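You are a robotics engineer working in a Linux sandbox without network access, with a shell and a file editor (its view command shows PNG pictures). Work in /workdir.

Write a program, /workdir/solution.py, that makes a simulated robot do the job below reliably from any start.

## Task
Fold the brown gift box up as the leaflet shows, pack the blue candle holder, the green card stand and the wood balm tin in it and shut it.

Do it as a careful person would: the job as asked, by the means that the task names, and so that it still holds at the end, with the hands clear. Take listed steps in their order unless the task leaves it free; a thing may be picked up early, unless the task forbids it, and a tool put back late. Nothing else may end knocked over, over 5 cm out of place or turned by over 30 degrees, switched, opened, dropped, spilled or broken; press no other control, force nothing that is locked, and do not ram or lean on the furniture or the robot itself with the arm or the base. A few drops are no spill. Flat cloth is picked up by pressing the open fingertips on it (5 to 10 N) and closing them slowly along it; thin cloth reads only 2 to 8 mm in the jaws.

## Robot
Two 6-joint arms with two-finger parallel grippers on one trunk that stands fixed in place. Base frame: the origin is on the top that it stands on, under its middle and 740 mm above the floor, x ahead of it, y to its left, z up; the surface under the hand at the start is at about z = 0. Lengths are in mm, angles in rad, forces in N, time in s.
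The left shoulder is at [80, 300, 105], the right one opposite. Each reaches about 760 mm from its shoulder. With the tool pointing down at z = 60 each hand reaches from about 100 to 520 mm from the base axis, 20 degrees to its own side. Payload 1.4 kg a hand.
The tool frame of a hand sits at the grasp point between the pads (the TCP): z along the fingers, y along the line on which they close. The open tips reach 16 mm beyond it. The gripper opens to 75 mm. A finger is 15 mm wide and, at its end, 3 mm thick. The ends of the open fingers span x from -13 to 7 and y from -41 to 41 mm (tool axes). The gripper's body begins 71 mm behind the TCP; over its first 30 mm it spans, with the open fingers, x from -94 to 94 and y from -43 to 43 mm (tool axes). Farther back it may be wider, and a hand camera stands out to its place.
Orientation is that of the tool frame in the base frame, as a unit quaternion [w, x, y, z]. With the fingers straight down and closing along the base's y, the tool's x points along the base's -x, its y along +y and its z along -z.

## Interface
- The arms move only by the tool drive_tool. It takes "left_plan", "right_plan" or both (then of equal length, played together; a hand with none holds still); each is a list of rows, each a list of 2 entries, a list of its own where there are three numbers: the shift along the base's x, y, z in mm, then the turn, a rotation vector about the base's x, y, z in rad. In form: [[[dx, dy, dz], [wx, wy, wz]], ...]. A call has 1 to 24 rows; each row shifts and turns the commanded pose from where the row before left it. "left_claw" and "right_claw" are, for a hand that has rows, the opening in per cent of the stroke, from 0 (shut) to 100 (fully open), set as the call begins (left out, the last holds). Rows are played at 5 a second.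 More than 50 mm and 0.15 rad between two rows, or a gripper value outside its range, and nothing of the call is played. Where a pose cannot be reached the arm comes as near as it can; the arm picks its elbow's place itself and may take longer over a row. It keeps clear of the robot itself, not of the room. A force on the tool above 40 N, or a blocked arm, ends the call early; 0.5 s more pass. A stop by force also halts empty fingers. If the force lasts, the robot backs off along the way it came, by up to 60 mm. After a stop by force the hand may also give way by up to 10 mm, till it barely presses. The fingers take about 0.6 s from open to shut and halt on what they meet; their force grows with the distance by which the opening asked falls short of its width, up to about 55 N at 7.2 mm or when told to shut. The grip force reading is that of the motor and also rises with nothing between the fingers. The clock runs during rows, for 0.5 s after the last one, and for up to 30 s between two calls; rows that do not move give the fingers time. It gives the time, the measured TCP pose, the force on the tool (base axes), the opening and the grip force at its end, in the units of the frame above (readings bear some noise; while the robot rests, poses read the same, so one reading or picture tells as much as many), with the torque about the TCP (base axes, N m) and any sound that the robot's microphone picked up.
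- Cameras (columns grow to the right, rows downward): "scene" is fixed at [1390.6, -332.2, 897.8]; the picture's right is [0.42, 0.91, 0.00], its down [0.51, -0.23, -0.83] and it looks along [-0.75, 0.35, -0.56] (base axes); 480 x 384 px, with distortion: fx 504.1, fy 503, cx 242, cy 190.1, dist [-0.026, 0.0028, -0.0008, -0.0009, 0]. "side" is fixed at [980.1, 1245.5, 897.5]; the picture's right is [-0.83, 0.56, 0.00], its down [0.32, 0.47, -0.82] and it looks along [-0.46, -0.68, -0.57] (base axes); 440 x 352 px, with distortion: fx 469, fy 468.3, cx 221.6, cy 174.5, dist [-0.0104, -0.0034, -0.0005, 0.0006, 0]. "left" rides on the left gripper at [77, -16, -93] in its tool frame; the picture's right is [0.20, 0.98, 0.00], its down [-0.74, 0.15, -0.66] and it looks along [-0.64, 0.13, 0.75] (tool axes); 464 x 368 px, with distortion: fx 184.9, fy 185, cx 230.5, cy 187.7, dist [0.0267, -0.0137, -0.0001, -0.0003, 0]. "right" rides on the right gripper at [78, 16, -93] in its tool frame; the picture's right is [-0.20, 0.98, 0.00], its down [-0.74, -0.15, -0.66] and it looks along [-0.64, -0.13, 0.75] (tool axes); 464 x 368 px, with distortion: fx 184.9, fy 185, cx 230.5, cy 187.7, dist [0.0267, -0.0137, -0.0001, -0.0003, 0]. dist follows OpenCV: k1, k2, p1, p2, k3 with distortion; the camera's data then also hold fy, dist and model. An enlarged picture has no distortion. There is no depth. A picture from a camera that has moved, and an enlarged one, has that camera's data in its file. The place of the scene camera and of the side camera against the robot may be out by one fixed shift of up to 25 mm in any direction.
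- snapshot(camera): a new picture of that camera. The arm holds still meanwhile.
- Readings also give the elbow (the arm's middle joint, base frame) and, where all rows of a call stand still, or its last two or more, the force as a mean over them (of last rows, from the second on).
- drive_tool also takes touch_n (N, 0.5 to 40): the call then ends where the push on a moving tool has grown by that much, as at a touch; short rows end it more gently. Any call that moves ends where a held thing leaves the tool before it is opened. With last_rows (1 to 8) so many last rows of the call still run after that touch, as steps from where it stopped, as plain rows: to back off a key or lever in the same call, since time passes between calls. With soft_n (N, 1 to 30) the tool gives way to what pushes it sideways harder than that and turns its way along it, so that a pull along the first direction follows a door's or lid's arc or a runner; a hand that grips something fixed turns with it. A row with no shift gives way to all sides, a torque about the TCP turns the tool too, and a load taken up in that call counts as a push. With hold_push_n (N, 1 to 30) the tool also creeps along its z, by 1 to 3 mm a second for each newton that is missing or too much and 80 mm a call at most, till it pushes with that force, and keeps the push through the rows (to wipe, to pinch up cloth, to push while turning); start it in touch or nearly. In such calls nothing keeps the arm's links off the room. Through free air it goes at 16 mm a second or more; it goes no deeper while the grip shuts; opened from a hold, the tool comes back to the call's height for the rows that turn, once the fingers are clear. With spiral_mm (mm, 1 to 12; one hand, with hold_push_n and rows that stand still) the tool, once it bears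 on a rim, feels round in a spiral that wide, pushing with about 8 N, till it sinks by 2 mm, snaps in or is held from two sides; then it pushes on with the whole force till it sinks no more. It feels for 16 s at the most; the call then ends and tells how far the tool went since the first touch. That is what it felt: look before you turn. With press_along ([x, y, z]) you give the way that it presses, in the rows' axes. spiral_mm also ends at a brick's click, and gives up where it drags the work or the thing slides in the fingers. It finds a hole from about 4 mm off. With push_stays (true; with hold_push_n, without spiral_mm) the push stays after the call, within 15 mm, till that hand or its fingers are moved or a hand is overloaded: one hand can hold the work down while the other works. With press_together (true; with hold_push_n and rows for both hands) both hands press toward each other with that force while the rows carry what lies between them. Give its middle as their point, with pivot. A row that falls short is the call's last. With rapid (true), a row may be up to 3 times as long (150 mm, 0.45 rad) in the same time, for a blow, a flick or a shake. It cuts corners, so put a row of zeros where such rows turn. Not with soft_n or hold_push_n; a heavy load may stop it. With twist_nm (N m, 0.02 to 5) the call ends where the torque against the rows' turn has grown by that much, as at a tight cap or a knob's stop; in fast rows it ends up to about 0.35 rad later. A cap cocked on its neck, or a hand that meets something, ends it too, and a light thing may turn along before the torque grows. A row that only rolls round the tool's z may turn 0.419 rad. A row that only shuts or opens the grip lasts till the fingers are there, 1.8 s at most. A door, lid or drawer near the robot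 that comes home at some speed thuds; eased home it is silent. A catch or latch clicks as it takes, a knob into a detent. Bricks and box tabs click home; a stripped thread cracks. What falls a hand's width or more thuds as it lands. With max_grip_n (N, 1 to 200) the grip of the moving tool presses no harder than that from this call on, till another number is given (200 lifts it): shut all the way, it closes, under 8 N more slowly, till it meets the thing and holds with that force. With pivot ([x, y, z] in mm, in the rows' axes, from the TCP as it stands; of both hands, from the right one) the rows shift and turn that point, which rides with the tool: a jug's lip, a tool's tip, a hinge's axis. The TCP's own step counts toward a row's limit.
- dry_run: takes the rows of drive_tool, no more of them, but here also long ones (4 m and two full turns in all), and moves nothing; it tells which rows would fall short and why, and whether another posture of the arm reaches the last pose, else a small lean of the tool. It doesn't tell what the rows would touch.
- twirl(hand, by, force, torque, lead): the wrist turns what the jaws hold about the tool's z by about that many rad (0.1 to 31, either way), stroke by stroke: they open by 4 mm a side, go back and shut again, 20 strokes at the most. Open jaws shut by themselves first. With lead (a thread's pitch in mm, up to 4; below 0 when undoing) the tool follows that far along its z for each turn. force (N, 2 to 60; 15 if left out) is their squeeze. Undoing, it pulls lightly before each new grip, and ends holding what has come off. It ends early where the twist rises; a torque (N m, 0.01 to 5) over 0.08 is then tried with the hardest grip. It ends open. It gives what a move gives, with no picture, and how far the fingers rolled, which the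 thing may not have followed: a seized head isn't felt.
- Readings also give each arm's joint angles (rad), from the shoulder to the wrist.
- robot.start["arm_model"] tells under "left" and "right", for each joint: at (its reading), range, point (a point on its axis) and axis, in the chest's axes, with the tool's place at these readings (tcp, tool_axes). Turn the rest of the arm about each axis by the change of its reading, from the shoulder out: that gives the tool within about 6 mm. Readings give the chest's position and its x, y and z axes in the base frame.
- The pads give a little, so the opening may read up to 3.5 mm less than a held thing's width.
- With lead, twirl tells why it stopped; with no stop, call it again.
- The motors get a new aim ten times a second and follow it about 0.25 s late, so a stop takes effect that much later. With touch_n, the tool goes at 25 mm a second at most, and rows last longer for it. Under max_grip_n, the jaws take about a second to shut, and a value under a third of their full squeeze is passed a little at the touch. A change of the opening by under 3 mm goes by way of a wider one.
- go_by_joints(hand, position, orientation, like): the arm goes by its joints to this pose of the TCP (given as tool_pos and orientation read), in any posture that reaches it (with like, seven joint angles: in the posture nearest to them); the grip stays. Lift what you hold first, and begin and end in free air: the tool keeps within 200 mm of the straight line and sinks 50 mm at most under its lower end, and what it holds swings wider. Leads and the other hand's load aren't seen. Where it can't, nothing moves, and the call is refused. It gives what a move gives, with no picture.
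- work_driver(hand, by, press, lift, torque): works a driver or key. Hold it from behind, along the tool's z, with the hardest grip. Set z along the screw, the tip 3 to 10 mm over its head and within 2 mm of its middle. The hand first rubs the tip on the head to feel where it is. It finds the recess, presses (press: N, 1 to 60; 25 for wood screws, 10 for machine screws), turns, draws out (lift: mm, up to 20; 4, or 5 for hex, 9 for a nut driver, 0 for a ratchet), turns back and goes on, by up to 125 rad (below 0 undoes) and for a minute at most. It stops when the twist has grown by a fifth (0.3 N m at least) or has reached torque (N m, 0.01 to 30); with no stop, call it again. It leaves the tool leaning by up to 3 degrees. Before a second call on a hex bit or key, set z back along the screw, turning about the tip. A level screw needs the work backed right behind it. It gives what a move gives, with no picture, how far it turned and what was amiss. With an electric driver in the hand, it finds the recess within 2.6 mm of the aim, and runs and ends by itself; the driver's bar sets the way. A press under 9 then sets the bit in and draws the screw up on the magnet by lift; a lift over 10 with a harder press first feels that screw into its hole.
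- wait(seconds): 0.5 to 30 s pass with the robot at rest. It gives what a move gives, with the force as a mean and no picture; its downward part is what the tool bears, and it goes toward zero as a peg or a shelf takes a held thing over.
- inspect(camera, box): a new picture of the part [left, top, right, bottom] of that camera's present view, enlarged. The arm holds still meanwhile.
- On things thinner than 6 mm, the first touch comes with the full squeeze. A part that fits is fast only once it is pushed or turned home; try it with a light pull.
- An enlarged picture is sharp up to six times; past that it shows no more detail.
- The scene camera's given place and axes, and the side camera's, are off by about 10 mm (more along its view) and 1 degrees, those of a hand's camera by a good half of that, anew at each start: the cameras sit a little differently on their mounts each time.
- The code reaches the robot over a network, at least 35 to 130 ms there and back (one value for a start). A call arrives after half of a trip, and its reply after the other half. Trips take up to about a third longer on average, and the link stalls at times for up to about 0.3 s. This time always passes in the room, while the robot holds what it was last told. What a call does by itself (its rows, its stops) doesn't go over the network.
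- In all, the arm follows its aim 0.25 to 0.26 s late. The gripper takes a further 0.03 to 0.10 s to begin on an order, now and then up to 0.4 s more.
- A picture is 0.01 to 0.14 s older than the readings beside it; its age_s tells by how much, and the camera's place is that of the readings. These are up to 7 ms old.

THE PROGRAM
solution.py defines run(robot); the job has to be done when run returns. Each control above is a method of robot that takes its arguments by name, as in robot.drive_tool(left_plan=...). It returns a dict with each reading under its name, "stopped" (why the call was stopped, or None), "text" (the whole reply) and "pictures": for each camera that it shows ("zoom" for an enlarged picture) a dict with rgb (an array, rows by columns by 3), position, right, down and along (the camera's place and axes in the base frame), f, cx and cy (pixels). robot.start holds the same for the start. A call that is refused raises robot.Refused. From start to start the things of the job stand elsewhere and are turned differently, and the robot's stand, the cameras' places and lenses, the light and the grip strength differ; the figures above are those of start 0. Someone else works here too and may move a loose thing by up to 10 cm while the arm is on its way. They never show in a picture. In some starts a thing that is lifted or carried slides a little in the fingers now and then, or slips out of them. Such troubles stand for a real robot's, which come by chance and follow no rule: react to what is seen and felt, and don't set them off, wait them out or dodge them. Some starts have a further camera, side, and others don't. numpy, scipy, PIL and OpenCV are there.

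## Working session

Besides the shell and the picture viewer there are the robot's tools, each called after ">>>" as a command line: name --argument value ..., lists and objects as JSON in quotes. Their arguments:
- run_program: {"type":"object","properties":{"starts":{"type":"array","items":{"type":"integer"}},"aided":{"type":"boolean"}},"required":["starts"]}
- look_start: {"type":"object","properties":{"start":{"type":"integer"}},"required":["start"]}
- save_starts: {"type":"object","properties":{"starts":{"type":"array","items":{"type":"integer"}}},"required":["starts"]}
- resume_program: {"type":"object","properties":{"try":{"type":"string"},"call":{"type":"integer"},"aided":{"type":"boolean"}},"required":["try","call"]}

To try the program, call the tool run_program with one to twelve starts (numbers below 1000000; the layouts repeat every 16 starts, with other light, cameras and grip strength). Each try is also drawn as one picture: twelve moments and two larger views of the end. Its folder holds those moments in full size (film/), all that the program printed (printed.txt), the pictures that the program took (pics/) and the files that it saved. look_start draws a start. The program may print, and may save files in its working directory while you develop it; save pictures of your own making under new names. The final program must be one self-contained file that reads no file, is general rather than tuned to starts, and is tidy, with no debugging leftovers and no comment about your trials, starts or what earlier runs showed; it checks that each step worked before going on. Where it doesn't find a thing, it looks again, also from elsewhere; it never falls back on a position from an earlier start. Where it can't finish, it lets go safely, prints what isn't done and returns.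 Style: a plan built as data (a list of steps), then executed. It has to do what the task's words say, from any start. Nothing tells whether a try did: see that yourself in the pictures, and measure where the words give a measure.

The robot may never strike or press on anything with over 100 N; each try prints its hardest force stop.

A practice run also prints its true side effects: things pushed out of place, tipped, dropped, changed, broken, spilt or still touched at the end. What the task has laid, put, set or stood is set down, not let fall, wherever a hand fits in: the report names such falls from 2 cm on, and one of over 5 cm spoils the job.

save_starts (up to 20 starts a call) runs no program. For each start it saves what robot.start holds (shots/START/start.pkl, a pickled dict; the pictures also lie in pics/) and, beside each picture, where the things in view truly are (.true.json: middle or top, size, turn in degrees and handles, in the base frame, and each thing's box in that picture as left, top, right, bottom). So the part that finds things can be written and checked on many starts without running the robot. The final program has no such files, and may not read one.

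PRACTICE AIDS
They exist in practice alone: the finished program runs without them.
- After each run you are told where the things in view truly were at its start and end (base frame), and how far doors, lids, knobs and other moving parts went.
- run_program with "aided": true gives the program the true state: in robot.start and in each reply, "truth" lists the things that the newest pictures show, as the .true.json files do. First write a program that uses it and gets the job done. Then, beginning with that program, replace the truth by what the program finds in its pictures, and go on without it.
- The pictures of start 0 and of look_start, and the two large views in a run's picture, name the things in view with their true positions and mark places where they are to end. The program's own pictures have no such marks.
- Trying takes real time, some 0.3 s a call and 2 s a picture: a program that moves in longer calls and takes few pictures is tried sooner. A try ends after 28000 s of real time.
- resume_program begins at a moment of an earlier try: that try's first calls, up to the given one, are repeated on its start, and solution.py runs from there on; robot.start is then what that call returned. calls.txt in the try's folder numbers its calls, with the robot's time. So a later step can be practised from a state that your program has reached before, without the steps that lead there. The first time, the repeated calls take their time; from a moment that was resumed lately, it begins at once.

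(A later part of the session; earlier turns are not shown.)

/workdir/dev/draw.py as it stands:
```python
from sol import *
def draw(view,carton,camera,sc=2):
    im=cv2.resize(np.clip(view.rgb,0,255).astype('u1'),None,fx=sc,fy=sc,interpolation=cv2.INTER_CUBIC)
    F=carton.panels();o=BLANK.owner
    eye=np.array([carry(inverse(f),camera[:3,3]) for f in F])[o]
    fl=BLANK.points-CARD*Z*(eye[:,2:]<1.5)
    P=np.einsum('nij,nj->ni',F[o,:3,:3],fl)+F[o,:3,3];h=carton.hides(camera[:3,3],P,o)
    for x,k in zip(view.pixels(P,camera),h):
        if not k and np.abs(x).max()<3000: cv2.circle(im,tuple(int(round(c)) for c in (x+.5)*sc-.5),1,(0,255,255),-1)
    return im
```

```bash
cd /workdir; cat src/10_base.py src/20_carton.py src/40_move.py
```

```text
"""Folds the gift box, packs the candle holder, the card stand and the balm tin, and shuts it.

Lengths are in mm, forces in N, fold angles in degrees and joint angles in rad.
Poses are 4 x 4 matrices.
"""
import cv2
import numpy as np
from scipy.optimize import least_squares
from scipy.spatial.transform import Rotation

X, Y, Z = np.eye(3)
LEFT, RIGHT = "left", "right"


class Trouble(Exception):
    """A step did not work."""


# ---------------------------------------------------------------- geometry

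def sin(degrees):
    return np.sin(np.radians(degrees))


def cos(degrees):
    return np.cos(np.radians(degrees))


def stages(start, end, step):
    """Values from just after start up to end, at most a step apart."""
    return np.linspace(start, end, int(abs(end - start) / step) + 2)[1:]


def unit(vector):
    vector = np.asarray(vector, float)
    return vector / (np.linalg.norm(vector, axis=-1, keepdims=True) + 1e-12)


def cross(a, b):
    a, b = np.asarray(a), np.asarray(b)
    return a[..., [1, 2, 0]] * b[..., [2, 0, 1]] - a[..., [2, 0, 1]] * b[..., [1, 2, 0]]


def pose(position=(0, 0, 0), axes=np.eye(3)):
    result = np.eye(4)
    result[:3, :3], result[:3, 3] = axes, position
    return result


def shift(x=0, y=0, z=0):
    return pose((x, y, z))


def turn(axis, degrees, point=(0, 0, 0)):
    """The rotation about a line through a point."""
    x, y, z = axis
    skew = np.array([[0, -z, y], [z, 0, -x], [-y, x, 0]])
    angle = np.radians(degrees)
    axes = np.eye(3) + np.sin(angle) * skew + (1 - np.cos(angle)) * skew @ skew
    return pose(point - axes @ point, axes)


def twist(six):
    return pose(six[:3], Rotation.from_rotvec(six[3:]).as_matrix())


def untwist(frame):
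    return np.r_[frame[:3, 3], Rotation.from_matrix(frame[:3, :3]).as_rotvec()]


def inverse(frame):
    return pose(-frame[:3, :3].T @ frame[:3, 3], frame[:3, :3].T)


def carry(frame, points):
    return np.asarray(points, float) @ frame[:3, :3].T + frame[:3, 3]


def difference(start, end):
    """Shift and rotation vector, in the outer axes, that lead from one pose to another."""
    return untwist(pose(end[:3, 3] - start[:3, 3], end[:3, :3] @ start[:3, :3].T))


def advance(frame, six):
    return pose(frame[:3, 3] + six[:3], twist(six)[:3, :3] @ frame[:3, :3])


def squared_up(columns):
    return Rotation.from_matrix(np.array(columns, float).T).as_matrix()


def on_table(x, y, heading):
    return shift(x, y) @ turn(Z, heading)


DOWN = turn(Y, 180)


# ---------------------------------------------------------------- arms

JOINTS = [0, 1, 3, 4, 5, 6]
STIFFNESS = np.array([200, 200, 200, 16, 14, 12])  # N m per rad
WRIST_PLAY = 0.0042  # rad to either side
WRIST_ROOM = 0.06  # rad kept off the end of the wrist's pitch
TIP = 16  # from the TCP to the fingertips
OPEN = 75
# Spread of what the readings hide: joint offsets, the arm's mount and the camera's mount.
ERROR_SPREAD = np.r_[0.008, 0.012, 0.008, [0.035] * 3, [4] * 3, [0.011] * 3, [4] * 3, [0.007] * 3]


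class Arm:
    """Kinematics of one arm, with the errors that its readings do not show."""

    def __init__(self, start, side):
        model, chest = start["arm_model"][side], np.array(start["chest position"])
        self.side = side
        self.home = np.array(model["at"])[JOINTS]
        self.limits = np.array(model["range"])[JOINTS]
        self.points = np.array(model["point"])[JOINTS] + chest
        self.axes = unit(np.array(model["axis"])[JOINTS])
        self.tool = pose(np.array(model["tcp"]) + chest, squared_up(model["tool_axes"]))
        self.errors = np.zeros(len(ERROR_SPREAD))
        self.take(start)
        self.aim = self.joints
        self.mount = inverse(self.forward(self.joints)) @ View(start["pictures"][side]).frame

    def take(self, reply):
        w, *xyz = reply[self.side + "_orientation"]
        tool = pose(reply[self.side + "_tool_pos"], Rotation.from_quat([*xyz, w]).as_matrix())
        self.joints = self.solve(tool, np.array(reply[self.side + "_joint angles"])[JOINTS])
        self.opening = reply[self.side + "_opening"]
        self.force = np.array(reply[self.side + "_contact_force"])

    def chain(self, joints):
        """The tool's pose, and a point on and the direction of each joint's axis."""
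        frame, points, axes = np.eye(4), [], []
        for point, axis, angle in zip(self.points, self.axes, np.degrees(joints - self.home)):
            points.append(carry(frame, point))
            axes.append(frame[:3, :3] @ axis)
            frame = frame @ turn(axis, angle, point)
        return frame @ self.tool, np.array(points), np.array(axes)

    def forward(self, joints):
        return self.chain(joints)[0]

    def solve(self, target, joints):
        for _ in range(60):
            tool, points, axes = self.chain(joints)
            miss = difference(tool, target) * [1, 1, 1, 200, 200, 200]
            if np.linalg.norm(miss) < 0.03:
                break
            slope = np.hstack([cross(axes, tool[:3, 3] - points), 200 * axes])
            step = np.linalg.solve(slope @ slope.T + 20 * np.eye(6), slope @ miss)
            joints = joints + step * min(1, 0.4 / np.abs(step).max())
        return joints

    def room(self, target):
        """By how many degrees the joints stay off their ends with the tool at a pose."""
        joints = self.solve(target, self.home)
        miss = np.linalg.norm(difference(self.forward(joints), target)[:3])
        return np.degrees(np.minimum(joints - self.limits[:, 0], self.limits[:, 1] - joints).min()) - 20 * miss

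    def hidden(self, joints):
        """How far the links stand from what the motors read: offsets, and play taken up by weight."""
        tool, points, axes = self.chain(joints)
        weight_at = 0.37 * points[5] + 0.63 * carry(tool, (-44, 0, -90))
        levers = (cross(weight_at - points[3:5], -Z) * axes[3:5]).sum(1)
        return self.errors[:6] + np.r_[0, 0, 0, WRIST_PLAY * np.tanh(levers / 5), 0]

    @property
    def stand(self):
        return pose(self.points[0]) @ twist(self.errors[6:12]) @ pose(-self.points[0])

    def true_tool(self, joints=None):
        joints = self.joints if joints is None else joints
        return self.stand @ self.forward(joints + self.hidden(joints))

    def true_camera(self, joints):
        return self.true_tool(joints) @ self.mount @ twist(self.errors[12:])

    def order(self, target, near, force=(0, 0, 0)):
        """The motor angles at which the tool truly stands at a pose while its tips exert a force.

        Where the wrist does not bend that far, the tool leans about its tips.
        """
        target, joints = inverse(self.stand) @ target, near
        for _ in range(8):
            joints = self.solve(target, joints)
            tool, points, axes = self.chain(joints)
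            excess = joints[3] + max(0, -self.errors[3]) + WRIST_ROOM - self.limits[3, 1]
            if excess < 0.003:
                break
            target = turn(axes[3], -np.degrees(0.8 * excess), carry(target, TIP * Z)) @ target
        torques = cross(axes, carry(tool, TIP * Z) - points) @ np.asarray(force) / 1000
        return joints - self.hidden(joints) + torques / STIFFNESS


# ---------------------------------------------------------------- the carton

CARD = 3.0  # thickness


def both_halves(half):
    return half + [(u, -v) for u, v in reversed(half)]


def list_panels():
    """name: (parent, point on the crease, direction away from it, outline) on the flat blank.

    The origin is the middle of the floor; x leads to the front wall and y to the side marked +.
    """
    panels = {
        "floor": (None, (0, 0), (1, 0), both_halves([(81.5, 86.5), (-81.5, 86.5)])),
        "front": ("floor", (81.5, 0), (1, 0), both_halves([(130.7, 88.2), (81.5, 88.2)])),
        "top": ("front", (130.7, 0), (1, 0), both_halves([(137.4, 84), (130.7, 84)])),
        "inner": ("top", (137.4, 0), (1, 0),
                  both_halves([(184, 30), (187, 32), (187, 64), (184, 66), (184, 81.3), (137.4, 84)])),
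        "back": ("floor", (-81.5, 0), (-1, 0), both_halves([(-81.5, 86.6), (-131, 86.6)])),
        "lid": ("back", (-131, 0), (-1, 0), both_halves([(-131, 82.3), (-282.5, 82.3)])),
        "flap": ("lid", (-282.5, 0), (-1, 0), both_halves([(-282.5, 77), (-322.8, 65.5)])),
    }
    paired = {
        "side": ("floor", (0, 86.5), (0, 1), [(78.4, 86.5), (78.4, 135.8), (-78.4, 135.8), (-78.4, 86.5)]),
        "front ear": ("side", (78.4, 86.5), (1, 0),
                      [(78.4, 90), (137.7, 90), (137.7, 124), (118, 133.7), (78.4, 133.7)]),
        "back ear": ("side", (-78.4, 86.5), (-1, 0),
                     [(-78.4, 133.7), (-114.5, 133.7), (-134, 123.7), (-134, 90), (-78.4, 90)]),
        "wing": ("lid", (-206, 82.3), (0, 1),
                 [(-137, 82.3), (-138.6, 90.5), (-144, 99), (-153, 107), (-165.5, 115.5), (-181.4, 123),
                  (-260, 123), (-275.5, 82.3)]),
    }
    for mark, sign in (("+", 1), ("-", -1)):
        for name, (parent, (u, v), (du, dv), outline) in paired.items():
            panels[name + mark] = (parent + mark if parent in paired else parent, (u, sign * v),
                                   (du, sign * dv), [(a, sign * b) for a, b in outline][::sign])
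    return panels


PANELS = list_panels()
NAMES = list(PANELS)
SLOTS = [[(72.6, v - 18.5), (72.6, v + 18.5), (77.3, v + 18.5), (77.3, v - 18.5)] for v in (48, -48)]


class Blank:
    """The flat blank: which panel lies where, and points along its cut edges."""

    def __init__(self):
        self.map = np.full((1400, 1400), -1, np.int16)
        outlines = [(i, panel[3]) for i, panel in enumerate(PANELS.values())]
        for index, outline in outlines + [(-1, slot) for slot in SLOTS]:
            cv2.fillPoly(self.map, [np.round(2 * np.array(outline) + 700).astype(np.int32)], index)
        samples = []
        for index, outline in outlines + [(0, slot) for slot in SLOTS]:
            for a, b in zip(np.array(outline, float), np.roll(outline, -1, 0)):
                count = int(np.linalg.norm(b - a) / 4)
                samples += [(index, *(a + (b - a) * (k + 0.5) / count), CARD, *unit(b - a), 0) for k in range(count)]
        samples = np.array(samples)
        samples = samples[self.panel_at(samples[:, 1:4] + cross(samples[:, 4:], Z)) < 0]
        self.owner, self.points, self.along = samples[:, 0].astype(int), samples[:, 1:4], samples[:, 4:]
        self.outward = cross(self.along, Z)

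    def panel_at(self, points):
        cells = np.clip(np.round(2 * points[..., :2] + 700), 0, 1399).astype(int)
        return self.map[cells[..., 1], cells[..., 0]]


BLANK = Blank()


class Carton:
    """Where the carton lies and how far each crease is folded."""

    def __init__(self, place, folds=None):
        self.place = np.array(place, float)
        self.folds = dict(folds or dict.fromkeys(PANELS, 0.0))

    @property
    def frame(self):
        return on_table(*self.place)

    def panel(self, name, angle=None):
        """Takes points of the flat blank to where this panel has them."""
        parent, point, outward, _ = PANELS[name]
        if parent is None:
            return self.frame
        angle = self.folds[name] if angle is None else angle
        return self.panel(parent) @ turn(cross([*outward, 0], Z), angle, np.array([*point, CARD / 2]))

    def crease(self, name, angle=None):
        """A panel's own frame: origin on its crease, x out along it, z off its inner face."""
        _, point, (du, dv), _ = PANELS[name]
        return self.panel(name, angle) @ shift(*point, CARD / 2) @ turn(Z, np.degrees(np.arctan2(dv, du)))

    def panels(self):
        return np.array([self.panel(name) for name in PANELS])

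    def hides(self, eye, points, owner):
        """Which of the points another panel than their own hides from the eye."""
        hidden = np.zeros(len(points), bool)
        for index, frame in enumerate(self.panels()):
            start, ends = carry(inverse(frame), eye), carry(inverse(frame), points)
            for face in (0, CARD):
                part = (start[2] - face) / (start[2] - ends[:, 2] + 1e-9)
                met = BLANK.panel_at(start + part[:, None] * (ends - start)) == index
                hidden |= met & (part > 0) & (part < 0.995) & (owner != index)
        return hidden


# ---------------------------------------------------------------- moving

class Hands:
    """Moves the two arms to true poses."""

    def __init__(self, robot):
        self.robot = robot
        self.arms = {side: Arm(robot.start, side) for side in (LEFT, RIGHT)}
        self.goals = {side: arm.true_tool() for side, arm in self.arms.items()}

    def take(self, reply):
        for arm in self.arms.values():
            arm.take(reply)
        return reply

    def wait(self, seconds=0.5):
        return self.take(self.robot.wait(seconds=seconds))

    def play(self, paths, claws=None, **options):
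        """Plays lists of motor angles, a row each; tells whether all were played."""
        count = max(len(path) for path in paths.values())
        for first in range(0, count, 24):
            call = dict(options)
            for side, path in paths.items():
                arm = self.arms[side]
                part = [arm.aim] + (path + [path[-1]] * count)[first:min(first + 24, count)]
                tools = [arm.forward(joints) for joints in part]
                call[side + "_plan"] = [difference(a, b).reshape(2, 3).tolist() for a, b in zip(tools, tools[1:])]
                if claws and claws.get(side) is not None:
                    call[side + "_claw"] = min(100.0, claws[side] / 0.75)
                arm.aim = part[-1]
            reply = self.take(self.robot.drive_tool(**call))
            if reply["stopped"] or "out of reach" in reply["text"]:
                for side in self.arms if reply["stopped"] else paths:
                    self.arms[side].aim = self.arms[side].joints
                    self.goals[side] = self.arms[side].true_tool()
                return False
        return True

    def rows(self, side, start, end, pace):
        """Motor angles from one posture to another, in rows of at most so many mm."""
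        arm, count = self.arms[side], 1
        while True:
            path = [start + (end - start) * i / count for i in range(count + 1)]
            tools = [arm.forward(joints) for joints in path]
            steps = np.array([difference(a, b) for a, b in zip(tools, tools[1:])]).reshape(-1, 2, 3)
            excess = (np.linalg.norm(steps, axis=2) / [pace, 0.145]).max()
            if excess <= 1:
                return path[1:]
            count = int(count * excess) + 1

    def route(self, side, targets, force=(0, 0, 0), pace=35):
        """Rows along straight lines through poses, each alone or paired with the force to exert there."""
        arm, path = self.arms[side], [self.arms[side].aim]
        for target in targets:
            target, push = target if isinstance(target, tuple) else (target, force)
            step = difference(self.goals[side], target)
            count = int(max(np.linalg.norm(step[:3]) / (0.9 * pace), np.linalg.norm(step[3:]) / 0.13)) + 1
            for i in range(1, count + 1):
                joints = arm.order(advance(self.goals[side], step * i / count), path[-1], push)
                path += self.rows(side, path[-1], joints, pace)
            self.goals[side] = target
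        return path[1:]

    def move(self, side, *targets, claw=None, force=(0, 0, 0), pace=35, **options):
        return self.play({side: self.route(side, targets, force, pace)}, {side: claw}, **options)

    def swing(self, side, target, claw=None):
        """Goes to a pose by the joints."""
        arm = self.arms[side]
        self.goals[side] = target
        return self.play({side: self.rows(side, arm.aim, arm.order(target, arm.home), 45)}, {side: claw})

    def claw(self, side, opening, **options):
        return self.play({side: [self.arms[side].aim] * 2}, {side: opening}, **options)
```

```bash
cd /workdir; cat src/60_fold.py dev/aid.py dev/exp.py o; cat runs/030_start5/solution.py
```

```text
# ---------------------------------------------------------------- folding

def tips(crease, angle, out, off=0, roll=90, pitch=0):
    """The tool in line with a panel folded by an angle, its tips so far out from the crease."""
    return (crease @ turn(Y, 90 - angle) @ shift(off, 0, out) @ turn(X, pitch) @ turn(Z, roll)
            @ shift(z=TIP) @ DOWN)


def depth(name):
    """How far a panel reaches out from its crease."""
    _, point, outward, outline = PANELS[name]
    return ((np.array(outline) - point) @ outward).max()


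class Folder:
    def pick(self, side, choices, poses):
        """The first choice whose poses the arm reaches with ease, or else the best one."""
        return max(choices, key=lambda choice: min(10, *map(self.hands.arms[side].room, poses(*choice))))

    def raise_flap(self, name, alongs, lean=56, span=None):
        """Pinches a flat flap between its crease and its edge, and leans it up."""
        hands, span, down = self.hands, span or depth(name), (0, 0, -18)

        def at(angle, opening, out=0):
            return tips(crease @ shift(-2, along, CARD / 2), 90 + angle, out, opening / 2, roll)

        crease = self.carton.crease(name, 0)
        along, roll = self.pick(LEFT, [(a, r) for a in alongs for r in (90, -90)], lambda a, r: [
            tips(crease @ shift(y=a), angle, 0, span / 2, r) for angle in (87, 90 + lean)])
        hands.swing(LEFT, at(-2.5, span + 10, 62), claw=span + 10)
        hands.move(LEFT, at(-2.5, span + 10, 4), pace=20)
        hands.move(LEFT, at(-2.5, span + 10), force=down, pace=4)
        hands.move(LEFT, *[at(-2.5, span + 2)] * 3, force=down, claw=0, max_grip_n=18)
        self.note("grip")
        hands.move(LEFT, *[at(angle, span) for angle in stages(0, lean, 5)], force=down)
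        self.note("lean")
        held = hands.arms[LEFT].opening > span - 12
        hands.move(LEFT, *[at(angle, span) for angle in stages(lean, 25, 7)], force=down)
        hands.move(LEFT, at(25, span, 3), claw=span + 14, max_grip_n=200)
        hands.move(LEFT, at(20, span, 25), at(0, span, 62))
        return held

    def seize_flap(self, name, alongs, grip=22):
        """Takes a raised flap between the jaws and stands it upright; gives the place along the crease."""
        hands, out = self.hands, depth(name) - grip
        crease, rest = self.carton.crease(name, 0), self.carton.folds[name]
        angle, pitch, along, roll = self.pick(
            LEFT, [(t, p, a, r) for t in np.maximum(rest, (45, 52, 60)) for p in (0, 10, -10, 20, -20)
                   for a in alongs for r in (90, -90)],
            lambda t, p, a, r: [tips(crease @ shift(y=a), k, out + 10, 5, r, p) for k in (t, 145)])
        crease = crease @ shift(y=along)
        gap = depth(name) * sin(angle - rest)
        hands.swing(LEFT, tips(crease, angle, depth(name) + 12, gap / 2, roll, pitch), claw=24 + gap)
        hands.move(LEFT, tips(crease, angle, max(out, (4 + (gap + 13) * cos(angle)) / sin(angle)), gap / 2 - 2, roll, pitch), pace=10)
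        self.note("in")
        hands.move(LEFT, tips(crease, angle, out, 0, roll, pitch), claw=0, max_grip_n=200)
        hands.wait()
        tool = inverse(crease) @ hands.arms[LEFT].true_tool()
        moved = tool[:3, 1] @ tool[:3, 3] / tool[0, 1]
        self.carton.place[:2] += moved * crease[:2, 0]
        crease = crease @ shift(moved)
        tip = carry(tool, TIP * Z) - moved * X
        out = np.hypot(tip[0], tip[2])
        self.note(f"seized {angle} p{pitch} a{along} r{roll} moved {moved:.0f} out {out:.0f}")
        hands.move(LEFT, *[tips(crease, t, out, 0, roll, pitch) for t in stages(angle, 90, 7)], force=(0, 0, -2))
        out += max(0, hands.arms[LEFT].force[2] - 6) / 3.5
        hands.move(LEFT, tips(crease, 90, out, 0, roll, pitch))
        return along, out, roll, pitch

    def overbend(self, name, hold, goal=150, back=80):
        along, out, roll, pitch = hold
        hands, crease = self.hands, self.carton.crease(name, 0) @ shift(y=along)
        hands.move(LEFT, *[tips(crease, t, out, 0, roll, pitch) for t in stages(90, goal, 7)], force=(0, 0, -5))
        self.note("over")
        hands.move(LEFT, *[tips(crease, t, out, 0, roll, pitch) for t in stages(goal, back, 7)], force=(0, 0, -2))
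        hands.claw(LEFT, 26)
        hands.move(LEFT, tips(crease, back, 62, 0, roll, pitch))

    def slide(self, side, *places):
        """Slides the carton, which this hand holds, along the table."""
        grasp = inverse(self.carton.frame) @ self.hands.goals[side]
        for place in places:
            change = place - self.carton.place
            parts = stages(0, 1, 1 / (1e-6 + np.abs(change / [12, 12, 4]).max()))
            self.hands.move(side, *[on_table(*self.carton.place + part * change) @ grasp for part in parts])
            self.carton.place = np.array(place, float)

    def prong(self, u, v, z, tilt=52, opening=40, yaw=0):
        """The right tool as it comes from the front, its lower fingertip at a place on the carton."""
        return (self.carton.frame @ shift(u, v, z) @ turn(Z, yaw) @ turn(Y, tilt) @ shift(-opening / 2 - 3, 0, TIP)
                @ turn(Z, 90) @ DOWN)

    def turn_ear(self, name, goal=155):
        """Takes an ear by its upper edge and turns it in about its crease."""
        hands, carton, side = self.hands, self.carton, PANELS[name][0]
        end, sign = PANELS[name][2][0], PANELS[side][2][1]

        def at(angle, lean, flip, up=0):
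            ear = carton.panel(side, lean) @ turn(-end * Y, angle, np.array([78.4 * end, 0, CARD / 2]))
            return ear @ pose([end * (78.4 + (34 if flip < 0 else 46)), sign * (86.5 + 28 + TIP + up), CARD / 2],
                              squared_up([flip * end * X, flip * end * sign * Z, -sign * Y]))

        rest, lean = max(carton.folds[name], 8), carton.folds[side]
        flip, = self.pick(LEFT, [(-1,), (1,)], lambda f: [at(a, 90, f) for a in stages(rest, goal, 25)])
        hands.swing(LEFT, at(rest, (lean + 90) / 2, flip, 38), claw=34)
        hands.move(LEFT, at(rest, (lean + 90) / 2, flip), pace=15)
        hands.move(LEFT, at(rest, 88, flip), claw=0, max_grip_n=200)
        self.note(f"has {name} {flip}")
        hands.move(LEFT, *[at(angle, 88, flip) for angle in stages(rest, goal, 7)])
        self.note("turned")
        hands.move(LEFT, *[at(angle, 88, flip) for angle in stages(goal, 90, 7)])
        hands.claw(LEFT, 24)
        hands.move(LEFT, at(90, 88, flip, 45))


from exp import *
class Aid(Folder):
    def __init__(s,robot,src=None):
        s.E=Exp(robot);s.g=s.E.g;H=s.hands=s.E.H;s.aims=[]
        if src and os.path.exists(f'/workdir/runs/{src}/aims.pkl'):
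            t,a=[e for e in pickle.load(open(f'/workdir/runs/{src}/aims.pkl','rb')) if e[0]<s.g.last['t']-.4][-1]
            for h in a: H.arms[h].aim,H.goals[h]=a[h]
        play=H.play
        def logged(*a,**k):
            r=play(*a,**k);s.aims.append((s.g.last['t'],{h:(H.arms[h].aim,H.goals[h]) for h in H.arms}));pickle.dump(s.aims,open('aims.pkl','wb'));return r
        H.play=logged;s.look()
    def look(s,*a,**k):
        s.g.snapshot(camera=LEFT);s.carton=s.E.truth()
    def note(s,tag,h=LEFT,cam=None,names=None):
        s.g.tag=tag;s.g.snapshot(camera=cam or h);F=s.carton.frame;A=s.hands.arms[h];g=s.g
        tip=lambda T:carry(inverse(F)@T,16*Z);i=lambda v:' '.join('%.0f'%x for x in v)
        ch={k:v for k,v in sorted(g.folds.items()) if abs(v-s.__dict__.setdefault('shown',{}).get(k,0))>1.5};s.shown.update(ch)
        g.p(f"{tag} t{g.last['t']:.0f} {h[0]} lag {i(tip(A.true_tool())-tip(s.hands.goals[h]))} F {i(F[:3,:3].T@A.force)} o{A.opening:.0f} | {i(g.place)} t{g.tilt}",' '.join(f"{k.replace('front ear','fe').replace('back ear','be')}={v:.0f}" for k,v in ch.items()))
    def zoom(s,p=(0,0,20),w=330,cams=('scene','side')):
        for c in cams: s.g.zoom(c,carry(s.carton.frame,p),w,s.g.tag)
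from sol import *
from spy import Spy
from draw import draw
import pickle,os,glob
def key(start): return '/workdir/cal/%d_%d.pkl'%tuple(np.round(np.array(start['pictures']['scene']['position'][:2])))
def make_cal(d):
    log=pickle.load(open(d+'/log.pkl','rb'));A={h:Arm(log[0][1],h) for h in(LEFT,RIGHT)};V=[]
    for h,r,last,place,f in log[1:]: A[h].take(last);V.append(HandView(r['pictures'][h],A[h]))
    c=Carton(place);c=calibrate(list(A.values()),[Match(v,c,camera=(12,.04)) for v in V],c)
    pickle.dump(({h:vars(a) for h,a in A.items()},c.frame@inverse(on_table(*place))),open(key(log[0][1]),'wb'))
def held(arm,p,out,side,roll):
    b=arm.points[0]; az=np.degrees(np.arctan2(p[1]-b[1],p[0]-b[0]))
    return shift(*p)@turn(Z,az)@turn(Y,-out)@turn(X,side)@turn(Z,roll)@DOWN
class Exp:
    def __init__(s,robot):
        g=s.g=Spy(robot); r=robot.snapshot(camera='scene'); g.note(r); A,s.G=pickle.load(open(key(r),'rb'))
        H=s.H=Hands.__new__(Hands); H.robot=g; H.arms={}
        for h in A: H.arms[h]=Arm.__new__(Arm); vars(H.arms[h]).update(A[h])
        H.wait()
        for a in H.arms.values(): a.aim=a.joints
        H.goals={h:a.true_tool() for h,a in H.arms.items()}
    def truth(s):
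        F=s.G@on_table(*s.g.place); c=Carton([F[0,3],F[1,3],np.degrees(np.arctan2(F[1,0],F[0,0]))]); c.folds.update(s.g.folds); return c
    def st(s,tag,h,F=None,snap=False,names=None):
        if snap: s.g.tag=tag; s.g.snapshot(camera=h if snap is True else snap)
        T=s.H.arms[h].true_tool(); e=difference(s.H.goals[h],T)[:3]
        s.g.st(f'{tag} lag{(e if F is None else F[:3,:3].T@e).round()}',h,names)
if __name__=='__main__':
    os.makedirs('/workdir/cal',exist_ok=True)
    for d in glob.glob('/workdir/runs/017*'): make_cal(d)
#!/bin/bash
cd /workdir; n=$(ls -d runs/* | tail -1 | cut -c6-8); for d in runs/${n}_*; do echo "== $d"; cat $d/out.txt; tail -5 $d/printed.txt; done; [ $# -gt 0 ] && python3 dev/mont.py - "$@"; true
import sys; sys.path.insert(0,'/workdir/dev')
from aid import *
def run(robot):
    J=Aid(robot);H=J.hands;P=J.prong
    def N(t,h=RIGHT): J.note(t,h,RIGHT)
    def L(u,z,l=20,v=30): return tips(J.carton.frame@shift(u,v,z),90+l,0)
    H.move(RIGHT,shift(z=85)@H.goals[RIGHT]);H.wait();R=H.arms[RIGHT];R.aim=R.joints;H.goals[RIGHT]=R.true_tool();H.move(RIGHT,P(290,-15,70,45,0),claw=0)
    J.look();J.raise_flap('inner',(-20,),40,46.6);J.note('off');J.look()
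    H.swing(LEFT,L(0,70),claw=0);H.move(LEFT,L(0,9));H.move(LEFT,L(0,4),force=(0,0,-18),pace=4)
    H.move(RIGHT,P(198,-30,5,45,0));H.move(RIGHT,P(180,-30,3,45,0),P(172,-30,5,45,0),pace=10);N('under')
    def tip(f,t,s=28):
        k=Carton((0,0,0));k.folds.update(front=f,top=t,inner=max(t,15));return carry(k.crease('inner'),(s,0,-1.5))[[0,2]]
    def U(u,z,w=0,tilt=50): return P(u+(w+3)*cos(tilt),-35,z-(w+3)*sin(tilt),tilt,w)
    H.move(RIGHT,*[U(*tip(f,t)) for f,t in((10,0),(20,0),(30,2),(40,4),(52,7),(65,10))],pace=12);N('65')
    if J.g.folds['front']<5: return J.g.save()
    H.move(RIGHT,*[U(*tip(f,t)) for f,t in((78,14),(90,18))],pace=12);N('90')
    H.move(RIGHT,*[U(*tip(f,t)) for f,t in((92,28),(93,38),(93,46))],pace=8);N('185')
    H.move(RIGHT,U(50,47,50),claw=50);N('open')
    H.move(RIGHT,U(54,42,44),claw=44);N('fork')
    H.move(LEFT,L(5,55),L(38,55));N('left up',LEFT)
    H.move(LEFT,*[L(*tip(90,t,38)) for t in(55,62,70,76)],pace=8);N('240',LEFT)
    H.move(LEFT,L(60,11),L(70,10),pace=5);N('270',LEFT)
    J.g.save()
```

```bash
cd /workdir; cat dev/spy.py dev/mont.py; cat runs/030_start5/out.txt; cat runs/030_start5/calls.txt | tail -50 | cut -c1-60 | tr '\n' ';'; ls runs/030_start5 runs/030_start5/film; cat runs/025_start5/solution.py; cat runs/023_start5/solution.py
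```

```text
"""development wrapper: logs calls, keeps pictures"""
import pickle,numpy as np,time
SH={'right side':'side+','left side':'side-','front wall':'front','wall top':'top','inner wall':'inner','back wall':'back','lid':'lid','lid flap':'flap','right front ear':'front ear+','left front ear':'front ear-','right back ear':'back ear+','left back ear':'back ear-','right lid wing':'wing+','left lid wing':'wing-'}
np.set_printoptions(precision=1,suppress=True,linewidth=220)
class Spy:
    def __init__(s,robot):
        s.r=robot; s.start=robot.start; s.Refused=robot.Refused; s.log=[('start',robot.start)]; s.f=open('out.txt','w'); s.tag=''; s.nbad=0; s.maxbad=5; s.last=robot.start
        s.folds={}; s.place=None; s.tilt=0; s.things={}; s.note(robot.start); s.t0=time.time()
    def p(s,*a): print(*a,file=s.f,flush=True)
    def note(s,r):
        s.fresh=set()
        for t in r.get('truth') or []:
            s.things[t['name']]=t
            if 'moves' in t and t['name'][15:] in SH: s.folds[SH[t['name'][15:]]]=t['now']; s.fresh.add(SH[t['name'][15:]])
            if t['name']=='brown gift box': s.place=np.array([*t['centre'][:2],t['yaw']-90]); s.tilt=t['tilt']; s.z=t['centre'][2]
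    def __getattr__(s,n):
        def f(**k):
            r=getattr(s.r,n)(**k); s.note(r)
            if r.get('pictures'): s.log.append((s.tag,r,s.last,None if s.place is None else s.place.copy(),dict(s.folds)))
            if 't' in r: s.last=r
            bad=[l[:150] for l in r['text'].split('\n') if ('out of reach' in l or 'stopped' in l or 'sound' in l or 'heard' in l or 'click' in l) and 'as was asked' not in l]
            if bad:
                s.p('  !!',r.get('t'),[b.replace('out of reach, approached as far as the arm can','').replace('(the readings are from after the stop); the commanded pose is now the','') for b in bad]); s.nbad+=1
                if s.nbad>s.maxbad: s.save(); raise SystemError('too many')
            return r
        return f
    def st(s,tag,h=None,names=None):
        r=s.last; o=f"{tag} t={r['t']}"
        for k in ([h] if h else ['left','right']): o+=' '+k[0].upper()+' F %.0f %.0f %.0f'%tuple(r[k+'_contact_force'])+' o%.1f'%r[k+'_opening']
        s.p(o,'|',s.place,s.tilt,' '.join(f"{k.replace('front ear','fe').replace('back ear','be')}={v:.0f}"+('' if k in s.fresh else '?') for k,v in sorted(s.folds.items()) if (abs(v)>1.5 if names is None else k in names)))
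    def zoom(s,cam,pt,w,tag=''):
        if not hasattr(s,'cams') or callable(s.cams): s.cams={}
        if cam not in s.cams:
            try: s.cams[cam]=s.r.snapshot(camera=cam)['pictures'][cam]
            except s.Refused: return
        c=s.cams[cam]
        d=np.array(pt)-c['position'];z=d@c['along'];x=c['cx']+c['f']*(d@c['right'])/z;y=c['cy']+c['f']*(d@c['down'])/z
        H,W=c['rgb'].shape[:2]; a=min(w*c['f']/z/2,W/2-1);b=a*H/W
        x=np.clip(x,a,W-a);y=np.clip(y,b,H-b); s.tag=tag
        return s.inspect(camera=cam,box=[int(round(v)) for v in(x-a,y-b,x+a,y+b)])
    def save(s): pickle.dump(s.log,open('log.pkl','wb')); s.p('real',round(time.time()-s.t0))
import sys,pickle,glob,cv2,numpy as np
def last(): return sorted(glob.glob('/workdir/runs/*'))[-1]
def mont(ims,cols=4,out='/workdir/pics/m0.png',sc=1):
    w,h=int(480*sc),int(384*sc)
    W=np.zeros((h*((len(ims)-1)//cols+1),w*min(cols,len(ims)),3),np.uint8)
    for i,(t,m) in enumerate(ims):
        m=cv2.resize(np.ascontiguousarray(m),(w,h),interpolation=cv2.INTER_AREA if sc<1 else cv2.INTER_CUBIC); cv2.putText(m,str(t),(4,16),0,0.5,(255,255,0),1)
        W[(i//cols)*h:(i//cols+1)*h,(i%cols)*w:(i%cols+1)*w]=m
    cv2.imwrite(out,W[...,::-1])
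if __name__=='__main__':
    d=last() if len(sys.argv)<2 or sys.argv[1]=='-' else glob.glob('/workdir/runs/'+sys.argv[1]+'_*')[0]
    log=pickle.load(open(d+'/log.pkl','rb'))[1:]
    ims=[(f'{i} {e[0]}',list(e[1]['pictures'].values())[0]['rgb']) for i,e in enumerate(log)]
    if len(sys.argv)>2: ims=eval('ims['+sys.argv[2]+']') if ':' in sys.argv[2] else [ims[i] for i in eval('['+sys.argv[2]+']')]
    mont(ims,int(sys.argv[3]) if len(sys.argv)>3 else 4,sc=float(sys.argv[4]) if len(sys.argv)>4 else 1)
grip t180 l lag 1 2 -2 F 3 -1 15 o50 | 372 326 -104 t0 be+=78 be-=80 fe+=79 fe-=78 side+=73 side-=73
lean t182 l lag -2 2 -2 F 2 1 18 o46 | 372 326 -104 t0 fe+=114 inner=39 top=7
off t186 l lag -2 -1 3 F -0 -2 -1 o60 | 372 329 -104 t0 fe+=80 inner=16 side+=72 top=-1
under t194 r lag 11 -1 -4 F 8 -1 2 o0 | 372 329 -104 t0 
65 t197 r lag 7 -2 -2 F 5 -1 -1 o0 | 372 329 -104 t0 front=56 inner=28 top=8
90 t198 r lag 3 -2 3 F 6 -1 -0 o0 | 372 329 -104 t0 front=89 fe+=91 fe-=91 side-=71
185 t200 r lag -2 -1 13 F 3 -1 5 o0 | 372 329 -104 t0 front=98 fe+=119 fe-=120 inner=38 side+=69 side-=70 top=23
open t201 r lag -26 1 54 F -3 -0 11 o49 | 372 329 -104 t0 fe+=121 inner=43
fork t202 r lag -26 1 54 F -3 -0 11 o43 | 372 329 -104 t0 
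left up t204 l lag -9 2 -0 F -5 3 2 o0 | 374 326 -106 t0 fe-=122 side+=71 top=24
240 t206 l lag -17 5 -0 F -10 3 5 o0 | 377 317 -111 t0 fe+=125 fe-=125 inner=49 side+=72 side-=72
270 t208 l lag -19 6 -1 F -11 4 4 o0 | 381 307 -119 t0 inner=51
real 48
132 164.0 s snapshot;133 166.6 s drive_tool;134 167.7 s drive_tool;135 168.7 s drive_tool;136 168.8 s snapshot;137 168.9 s snapshot;138 168.9 s inspect;139 169.0 s snapshot;140 169.1 s inspect;141 169.2 s snapshot;142 170.2 s wait;143 170.3 s snapshot;144 171.6 s drive_tool;145 172.7 s wait;146 174.1 s drive_tool;147 174.2 s snapshot;148 175.3 s drive_tool;149 176.7 s drive_tool;150 178.3 s drive_tool;151 179.7 s drive_tool;152 179.7 s snapshot;153 182.2 s drive_tool;154 182.2 s snapshot;155 183.4 s drive_tool;156 184.2 s drive_tool;157 185.6 s drive_tool;158 185.7 s snapshot;159 185.7 s snapshot;160 187.4 s drive_tool;161 188.4 s drive_tool;162 190.6 s drive_tool;163 192.3 s drive_tool;164 193.7 s drive_tool;165 193.7 s snapshot;166 196.7 s drive_tool;167 196.8 s snapshot;168 198.2 s drive_tool;169 198.3 s snapshot;170 200.1 s drive_tool;171 200.1 s snapshot;172 201.1 s drive_tool;173 201.2 s snapshot;174 202.5 s drive_tool;175 202.6 s snapshot;176 204.2 s drive_tool;177 204.2 s snapshot;178 206.4 s drive_tool;179 206.5 s snapshot;180 208.3 s drive_tool;181 208.3 s snapshot;runs/030_start5:
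aims.pkl
calls.txt
film
film.png
log.pkl
out.txt
pics
printed.txt
solution.py

runs/030_start5/film:
00_169s.png
01_169s.png
02_169s.png
03_169s.png
04_178s.png
05_178s.png
06_188s.png
07_188s.png
08_200s.png
09_200s.png
10_208s.png
11_208s.png
import sys; sys.path.insert(0,'/workdir/dev')
from aid import *
def run(robot):
    J=Aid(robot);H=J.hands
    H.swing(LEFT,held(H.arms[LEFT],(400,200,120),10,0,0));J.look()
    h=J.seize_flap('side-',(-50,))
    for p in((550,250,-15),(560,270,-30),(545,305,-45),(510,320,-60),(420,320,-90),(370,325,-103)): J.slide(LEFT,p);J.note(str(p))
    H.claw(LEFT,30);H.move(LEFT,shift(z=40)@H.goals[LEFT]);J.look()
    J.g.p('calls',len(J.g.log))
    for n,v in(('back ear-',-40),('back ear+',None),('front ear+',None),('front ear-',50)):
        if v is not None:
            if v>0: H.move(RIGHT,shift(z=20)@H.goals[RIGHT],J.prong(165,v,25))
            else: H.swing(RIGHT,J.prong(220,v,80),claw=40)
            H.move(RIGHT,J.prong(165,v,8));H.move(RIGHT,J.prong(165,v,3),force=(0,0,-15),pace=4);J.note('pin',RIGHT)
        J.look();J.turn_ear(n);J.note('off')
    J.zoom((30,0,30),500)
    J.g.save()
import sys; sys.path.insert(0,'/workdir/dev')
from aid import *
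def run(robot):
    J=Aid(robot);H=J.hands
    AL=(0,-25,25,-50,50)
    J.raise_flap('side-',AL);J.look();h=J.seize_flap('side-',AL);J.note('up');J.slide(LEFT,(428,255,0));J.note('slid');J.overbend('side-',h);J.look()
    J.raise_flap('side+',AL);J.look();h=J.seize_flap('side+',AL);J.note('up');J.slide(LEFT,(428,255,0));J.overbend('side+',h);J.note('end')
    J.g.save()
```

View /workdir/runs/030_start5/film.png

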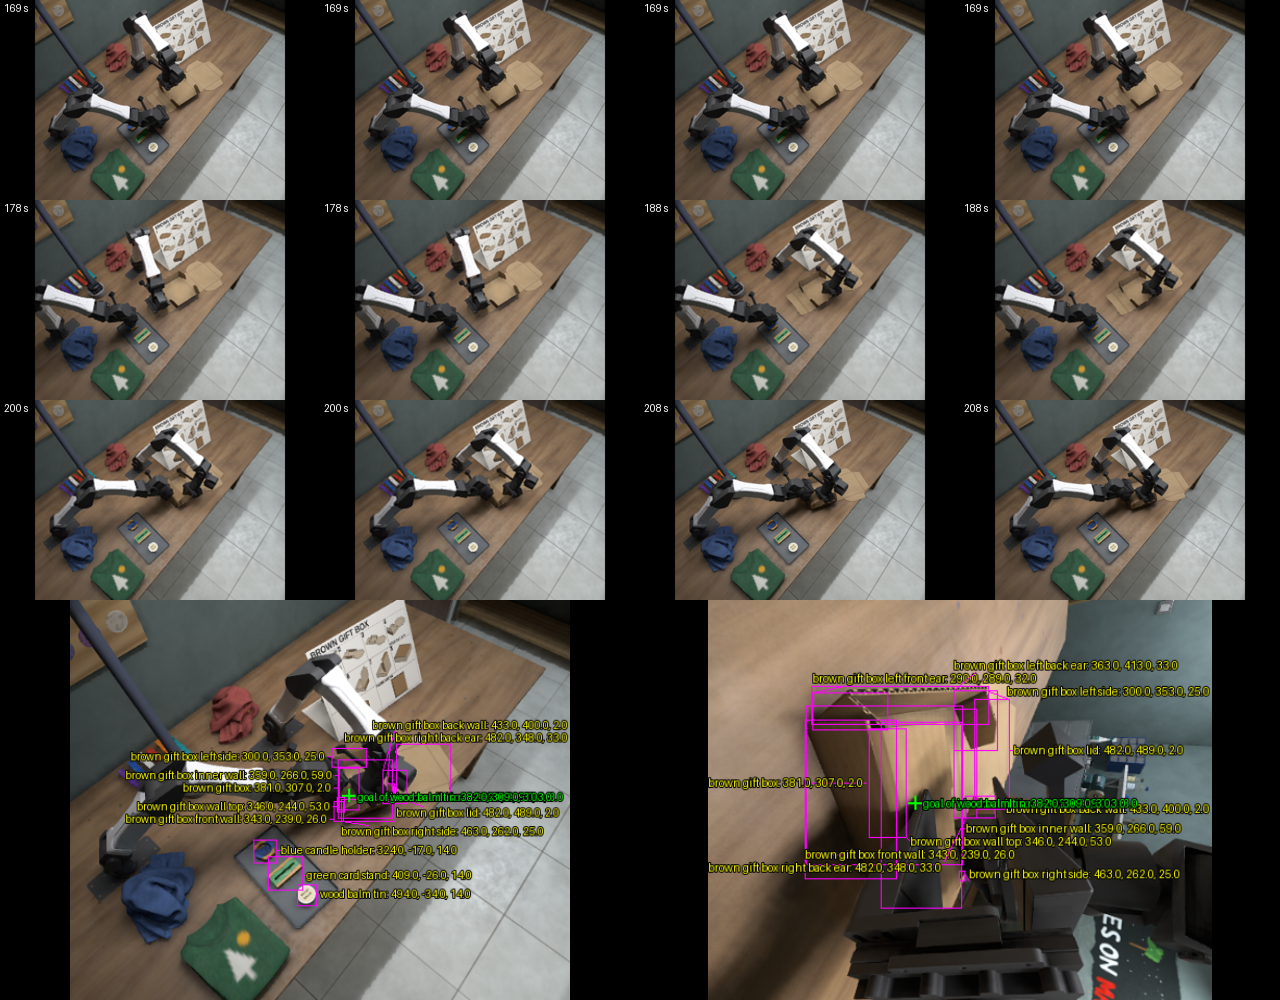

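```bash
cd /workdir; ls pics; cat src/30_see.py src/32_match.py; cat runs/017_start8/solution.py
```

```text
m0.png
m1.png
# ---------------------------------------------------------------- seeing

class View:
    """A picture with its camera."""

    def __init__(self, picture):
        self.rgb = np.asarray(picture["rgb"], np.float32)
        self.frame = pose(picture["position"],
                          squared_up([picture["right"], picture["down"], picture["along"]]))
        self.focal = np.array([picture["f"], picture.get("fy", picture["f"])])
        self.centre = np.array([picture["cx"], picture["cy"]])
        self.lens = np.array(picture.get("dist", np.zeros(5)))

    def pixels(self, points, frame=None):
        local = carry(inverse(self.frame if frame is None else frame), points)
        x, y = np.moveaxis(local[..., :2] / np.maximum(local[..., 2:], 1), -1, 0)
        k1, k2, p1, p2, k3 = self.lens
        rr = np.minimum(x * x + y * y, 3)
        xy = np.clip(x * y, -3, 3)
        gain = 1 + k1 * rr + k2 * rr ** 2 + k3 * rr ** 3
        return np.stack([x * gain + 2 * p1 * xy + p2 * (rr + 2 * np.minimum(x * x, 3)),
                         y * gain + 2 * p2 * xy + p1 * (rr + 2 * np.minimum(y * y, 3))], -1) * self.focal + self.centre


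def sample(image, pixels):
    pixels = pixels.astype(np.float32)
    return cv2.remap(image, pixels[..., 0], pixels[..., 1], cv2.INTER_LINEAR, borderValue=0)


def blur(image, width):
    return cv2.GaussianBlur(image.astype(np.float32), (0, 0), width)


class HandView(View):
    """A hand camera's picture, its colours balanced on the grey gripper at its lower edge."""

    def __init__(self, picture, arm):
        super().__init__(picture)
        self.arm = arm
        self.joints = arm.solve(self.frame @ inverse(arm.mount), arm.joints)
        rows, columns = self.rgb.shape[:2]
        grey = self.rgb[int(0.82 * rows):, int(0.35 * columns):int(0.65 * columns)].mean((0, 1))
        self.log = np.log(blur(self.rgb * grey.mean() / grey, 0.6) + 8)
        red, green, blue = np.moveaxis(self.log, 2, 0)
        self.hue = green - 0.6 * red - 0.4 * blue  # higher on card than on wood
        self.tone = green + 2.5 * self.hue
        self.warm = blur(red - blue, 1.2) > 0.25
        robot = (~self.warm & (green < np.log(130))).astype(np.uint8)
        robot = cv2.morphologyEx(robot, cv2.MORPH_OPEN, np.ones((4, 4)))
        robot[[0, -1]] = robot[:, [0, -1]] = 1
        self.clear = 1 - cv2.dilate(robot, np.ones((9, 9))).astype(np.float32)

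    @property
    def camera(self):
        return self.arm.true_camera(self.joints)


def search_blank(views):
    """The rough place of the flat blank: where its shape covers the most card colour."""
    cell, size = 5, 280
    grid = np.stack([*np.meshgrid(*[(np.arange(size) - size / 2) * cell] * 2), np.zeros((size, size))], -1)
    middle = np.mean([view.frame[:3, 3] for view in views], 0) * [1, 1, 0]
    votes = np.zeros((size, size), np.float32)
    for view in views:
        hue = blur(view.hue, 2)
        wood, card = np.percentile(hue[view.warm], [12, 88])
        vote = np.where(view.warm, np.clip(2 * (hue - wood) / (card - wood) - 1, -1, 1), -1) * view.clear
        votes += sample(vote.astype(np.float32), view.pixels(grid + middle, view.camera))
    patch, found = grid[70:-69, 70:-69], []
    for heading in range(-180, 180, 3):
        shape = (BLANK.panel_at(carry(turn(Z, -heading), patch)) >= 0).astype(np.float32)
        _, score, _, (column, row) = cv2.minMaxLoc(cv2.matchTemplate(votes, shape, cv2.TM_CCORR))
        found.append((score, *(grid[row + 70, column + 70] + middle)[:2], heading))
    return Carton(max(found)[1:])


class Match:
    """Fits the carton's cut edges to a picture.

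    The unknowns are the camera's error, the carton's place and the named folds; each is given
    with its spread.
    """

    def __init__(self, view, carton, camera=(1, 0.004), place=(0.01, 0.01), folds=None):
        self.view, self.guess, self.names, self.start = view, carton, list(folds or {}), view.camera
        self.spread = np.r_[[camera[0]] * 3, [camera[1]] * 3, place[0], place, list((folds or {}).values())]
        self.random = np.random.default_rng(0)
        state, self.share, self.count = np.zeros(len(self.spread)), 0.0, 0
        for reach, scatter in ((36, 1.0), (14, 0.35), (4, 0), (2.5, 0), (2, 0)):
            owner, slope, offsets, strength = self.profiles(state, reach)
            if len(owner) < 20:
                break
            if scatter:
                state = state + self.search(state, slope, offsets, strength, scatter)
            else:
                state = state + self.refine(state, slope, offsets, strength, owner)
        self.camera, self.carton = self.scene(state)

    def scene(self, state):
        change = state * self.spread
        carton = Carton(self.guess.place + change[6:9], self.guess.folds)
        for name, angle in zip(self.names, change[9:]):
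            carton.folds[name] += angle
        return advance(self.start, change[:6]), carton

    def profiles(self, state, reach):
        """For each edge point in sight: how it moves with the unknowns, and the contrast across it."""
        camera, carton = self.scene(state)
        frames, owner = carton.panels(), BLANK.owner

        def placed(points, panels=frames):
            return np.einsum("nij,nj->ni", panels[owner, :3, :3], points) + panels[owner, :3, 3]

        eye = np.array([carry(inverse(frame), camera[:3, 3]) for frame in frames])[owner]
        flat = BLANK.points - CARD * Z * (eye[:, 2:] < CARD / 2)
        pixels = self.view.pixels(placed(flat), camera)
        along = unit(self.view.pixels(placed(flat + BLANK.along), camera) - pixels)
        across = along[:, ::-1] * [1, -1]
        beyond = self.view.pixels(placed(flat + BLANK.outward), camera) - pixels
        across *= np.sign((beyond * across).sum(1, keepdims=True))
        slope = []
        for nudge in np.eye(len(state)) * 0.01:
            other_camera, other = self.scene(state + nudge)
            slope.append(((self.view.pixels(placed(flat, other.panels()), other_camera) - pixels) * across).sum(1))
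        seen = (sample(self.view.clear, pixels[None])[0] > 0.5) & ~carton.hides(camera[:3, 3], placed(flat), owner)
        offsets = np.arange(-reach - 1, reach + 1.01, 0.5)
        line = pixels[:, None] + offsets[:, None] * across[:, None]
        tone = sum(sample(self.view.tone, line + k * along[:, None]) for k in (-1.5, 0, 1.5)) / 3
        strength = (tone[:, :-4] - tone[:, 4:]) * sample(self.view.clear, line)[:, 2:-2]
        darker_beyond = (placed(flat)[:, 2] < 5) & (eye[:, 2] > 0) | ((unit(eye - flat) * BLANK.outward).sum(1) > 0.4)
        strength = np.where(darker_beyond[:, None], strength, np.abs(strength))
        return owner[seen], 100 * np.array(slope).T[seen], offsets[2:-2], strength[seen]

    def search(self, state, slope, offsets, strength, scatter):
        """A coarse step, by drawing guesses closer and closer round the best ones."""
        gain = np.clip((strength - 0.04) / 0.1, 0, 1).astype(np.float32)
        mean, spread = np.zeros(len(state)), scatter ** 2 * np.eye(len(state))
        for width in np.geomspace(offsets[-1] / 3, 2, 7):
            soft = cv2.GaussianBlur(cv2.dilate(gain, np.ones((1, int(width) | 1))), (0, 1), width)
            soft[:, [0, -1]] = 0
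            steps = self.random.multivariate_normal(mean, spread, 1500)
            cells = np.clip(2 * (steps @ slope.T - offsets[0]) + 0.5, 0, len(offsets) - 1).astype(int)
            scores = soft[np.arange(len(soft)), cells].sum(1) - 0.5 * ((state + steps) ** 2).sum(1)
            best = steps[np.argsort(scores)[-60:]]
            mean, spread = best.mean(0), 1.5 * np.cov(best.T)
        return mean

    def refine(self, state, slope, offsets, strength, owner):
        """A robust least-squares step toward the nearest edges."""
        rows = np.arange(len(strength))
        peak = np.clip(strength.argmax(1), 1, len(offsets) - 2)
        before, top, after = (strength[rows, peak + k] for k in (-1, 0, 1))
        found = (top > 0.05) & (top >= np.maximum(before, after))
        wanted = offsets[peak] + np.clip(0.25 * (before - after) / np.minimum(before - 2 * top + after, -1e-6), -1, 1)
        step = np.zeros(len(state))
        for _ in range(6):
            weights = 2 * found / (1 + (3 * (slope @ step - wanted) / offsets[-1]) ** 2) ** 2
            self.information = slope.T @ (slope * weights[:, None]) + np.eye(len(state))
            step = np.linalg.solve(self.information, slope.T @ (weights * wanted) - state)
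        fits = found & (np.abs(slope @ step - wanted) < 1)
        self.share, self.count = fits.mean(), fits.sum()
        self.support = {name: (fits[owner == i].sum(), (owner == i).sum()) for i, name in enumerate(PANELS)}
        return step

    @property
    def covariance(self):
        return np.linalg.inv(self.information) * np.outer(self.spread, self.spread)


def calibrate(arms, matches, carton):
    """Finds the arms' hidden errors and the blank's place from many views of the blank."""
    seen = [(match.view, inverse(match.carton.frame) @ match.camera,
             np.linalg.inv(np.linalg.cholesky(4 * match.covariance[:6, :6] + np.diag([0.25] * 3 + [2e-6] * 3))))
            for match in matches]

    def misfit(unknowns):
        for arm, errors in zip(arms, unknowns[3:].reshape(len(arms), -1)):
            arm.errors = errors * ERROR_SPREAD
        frame = on_table(*unknowns[:3])
        misses = [scale @ difference(frame @ camera, view.camera) for view, camera, scale in seen]
        return np.r_[np.concatenate([miss / (1 + miss @ miss / 30) ** 0.25 for miss in misses]), unknowns[3:]]

    start = np.r_[carton.place, np.concatenate([arm.errors / ERROR_SPREAD for arm in arms])]
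    best = least_squares(misfit, start, method="lm", x_scale="jac", ftol=1e-3).x
    misfit(best)
    return Carton(best[:3])


import sys; sys.path.insert(0,'/workdir/dev')
from sol import *
from spy import Spy
def held(arm,p,out,side,roll):
    b=arm.points[0]; az=np.degrees(np.arctan2(p[1]-b[1],p[0]-b[0]))
    return shift(*p)@turn(Z,az)@turn(Y,-out)@turn(X,side)@turn(Z,roll)@DOWN
VL=[(460, 370, 170, 25, -40, -90), (410, 300, 130, 0, 20, -115), (300, 220, 130, 10, 40, -105), (340, 210, 110, 30, 0, -40), (450, 240, 140, 15, 25, 5), (470, 270, 140, 15, 5, -5), (330, 380, 110, 30, -35, 50), (340, 240, 120, 15, -45, 100), (400, 180, 90, -5, -15, 110), (350, 310, 100, 30, 15, 50), (460, 130, 150, 25, 40, 85), (380, 280, 110, 55, 0, 110)]
VR=[(310, 130, 180, 50, 35, 90), (540, 120, 170, 50, 35, 90), (290, 190, 160, 30, 30, 75), (380, 140, 120, 20, -5, 80), (280, 170, 90, 20, -30, 65), (350, 190, 100, 35, -25, 60), (440, 120, 120, 50, 45, -90), (320, 80, 170, 30, 35, -110), (320, 100, 160, 15, 10, -110), (370, 200, 200, 45, -25, -105), (320, 120, 140, 65, -10, -95), (320, 90, 150, 75, 40, -110)]
def run(robot):
    g=Spy(robot); H=Hands(g)
    for h,V in((LEFT,VL),(RIGHT,VR)):
        a=H.arms[h]
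        for v in V:
            H.swing(h,held(a,v[:3],*v[3:]),claw=75); H.wait(); g.tag=h; g.snapshot(camera=h)
            g.p(v,np.degrees(a.joints-a.aim).round(2).tolist(),difference(a.forward(a.aim),a.forward(a.joints))[:3],a.force)
        if h==LEFT: H.swing(h,held(a,(420,480,160),20,0,0))
    g.save()
```

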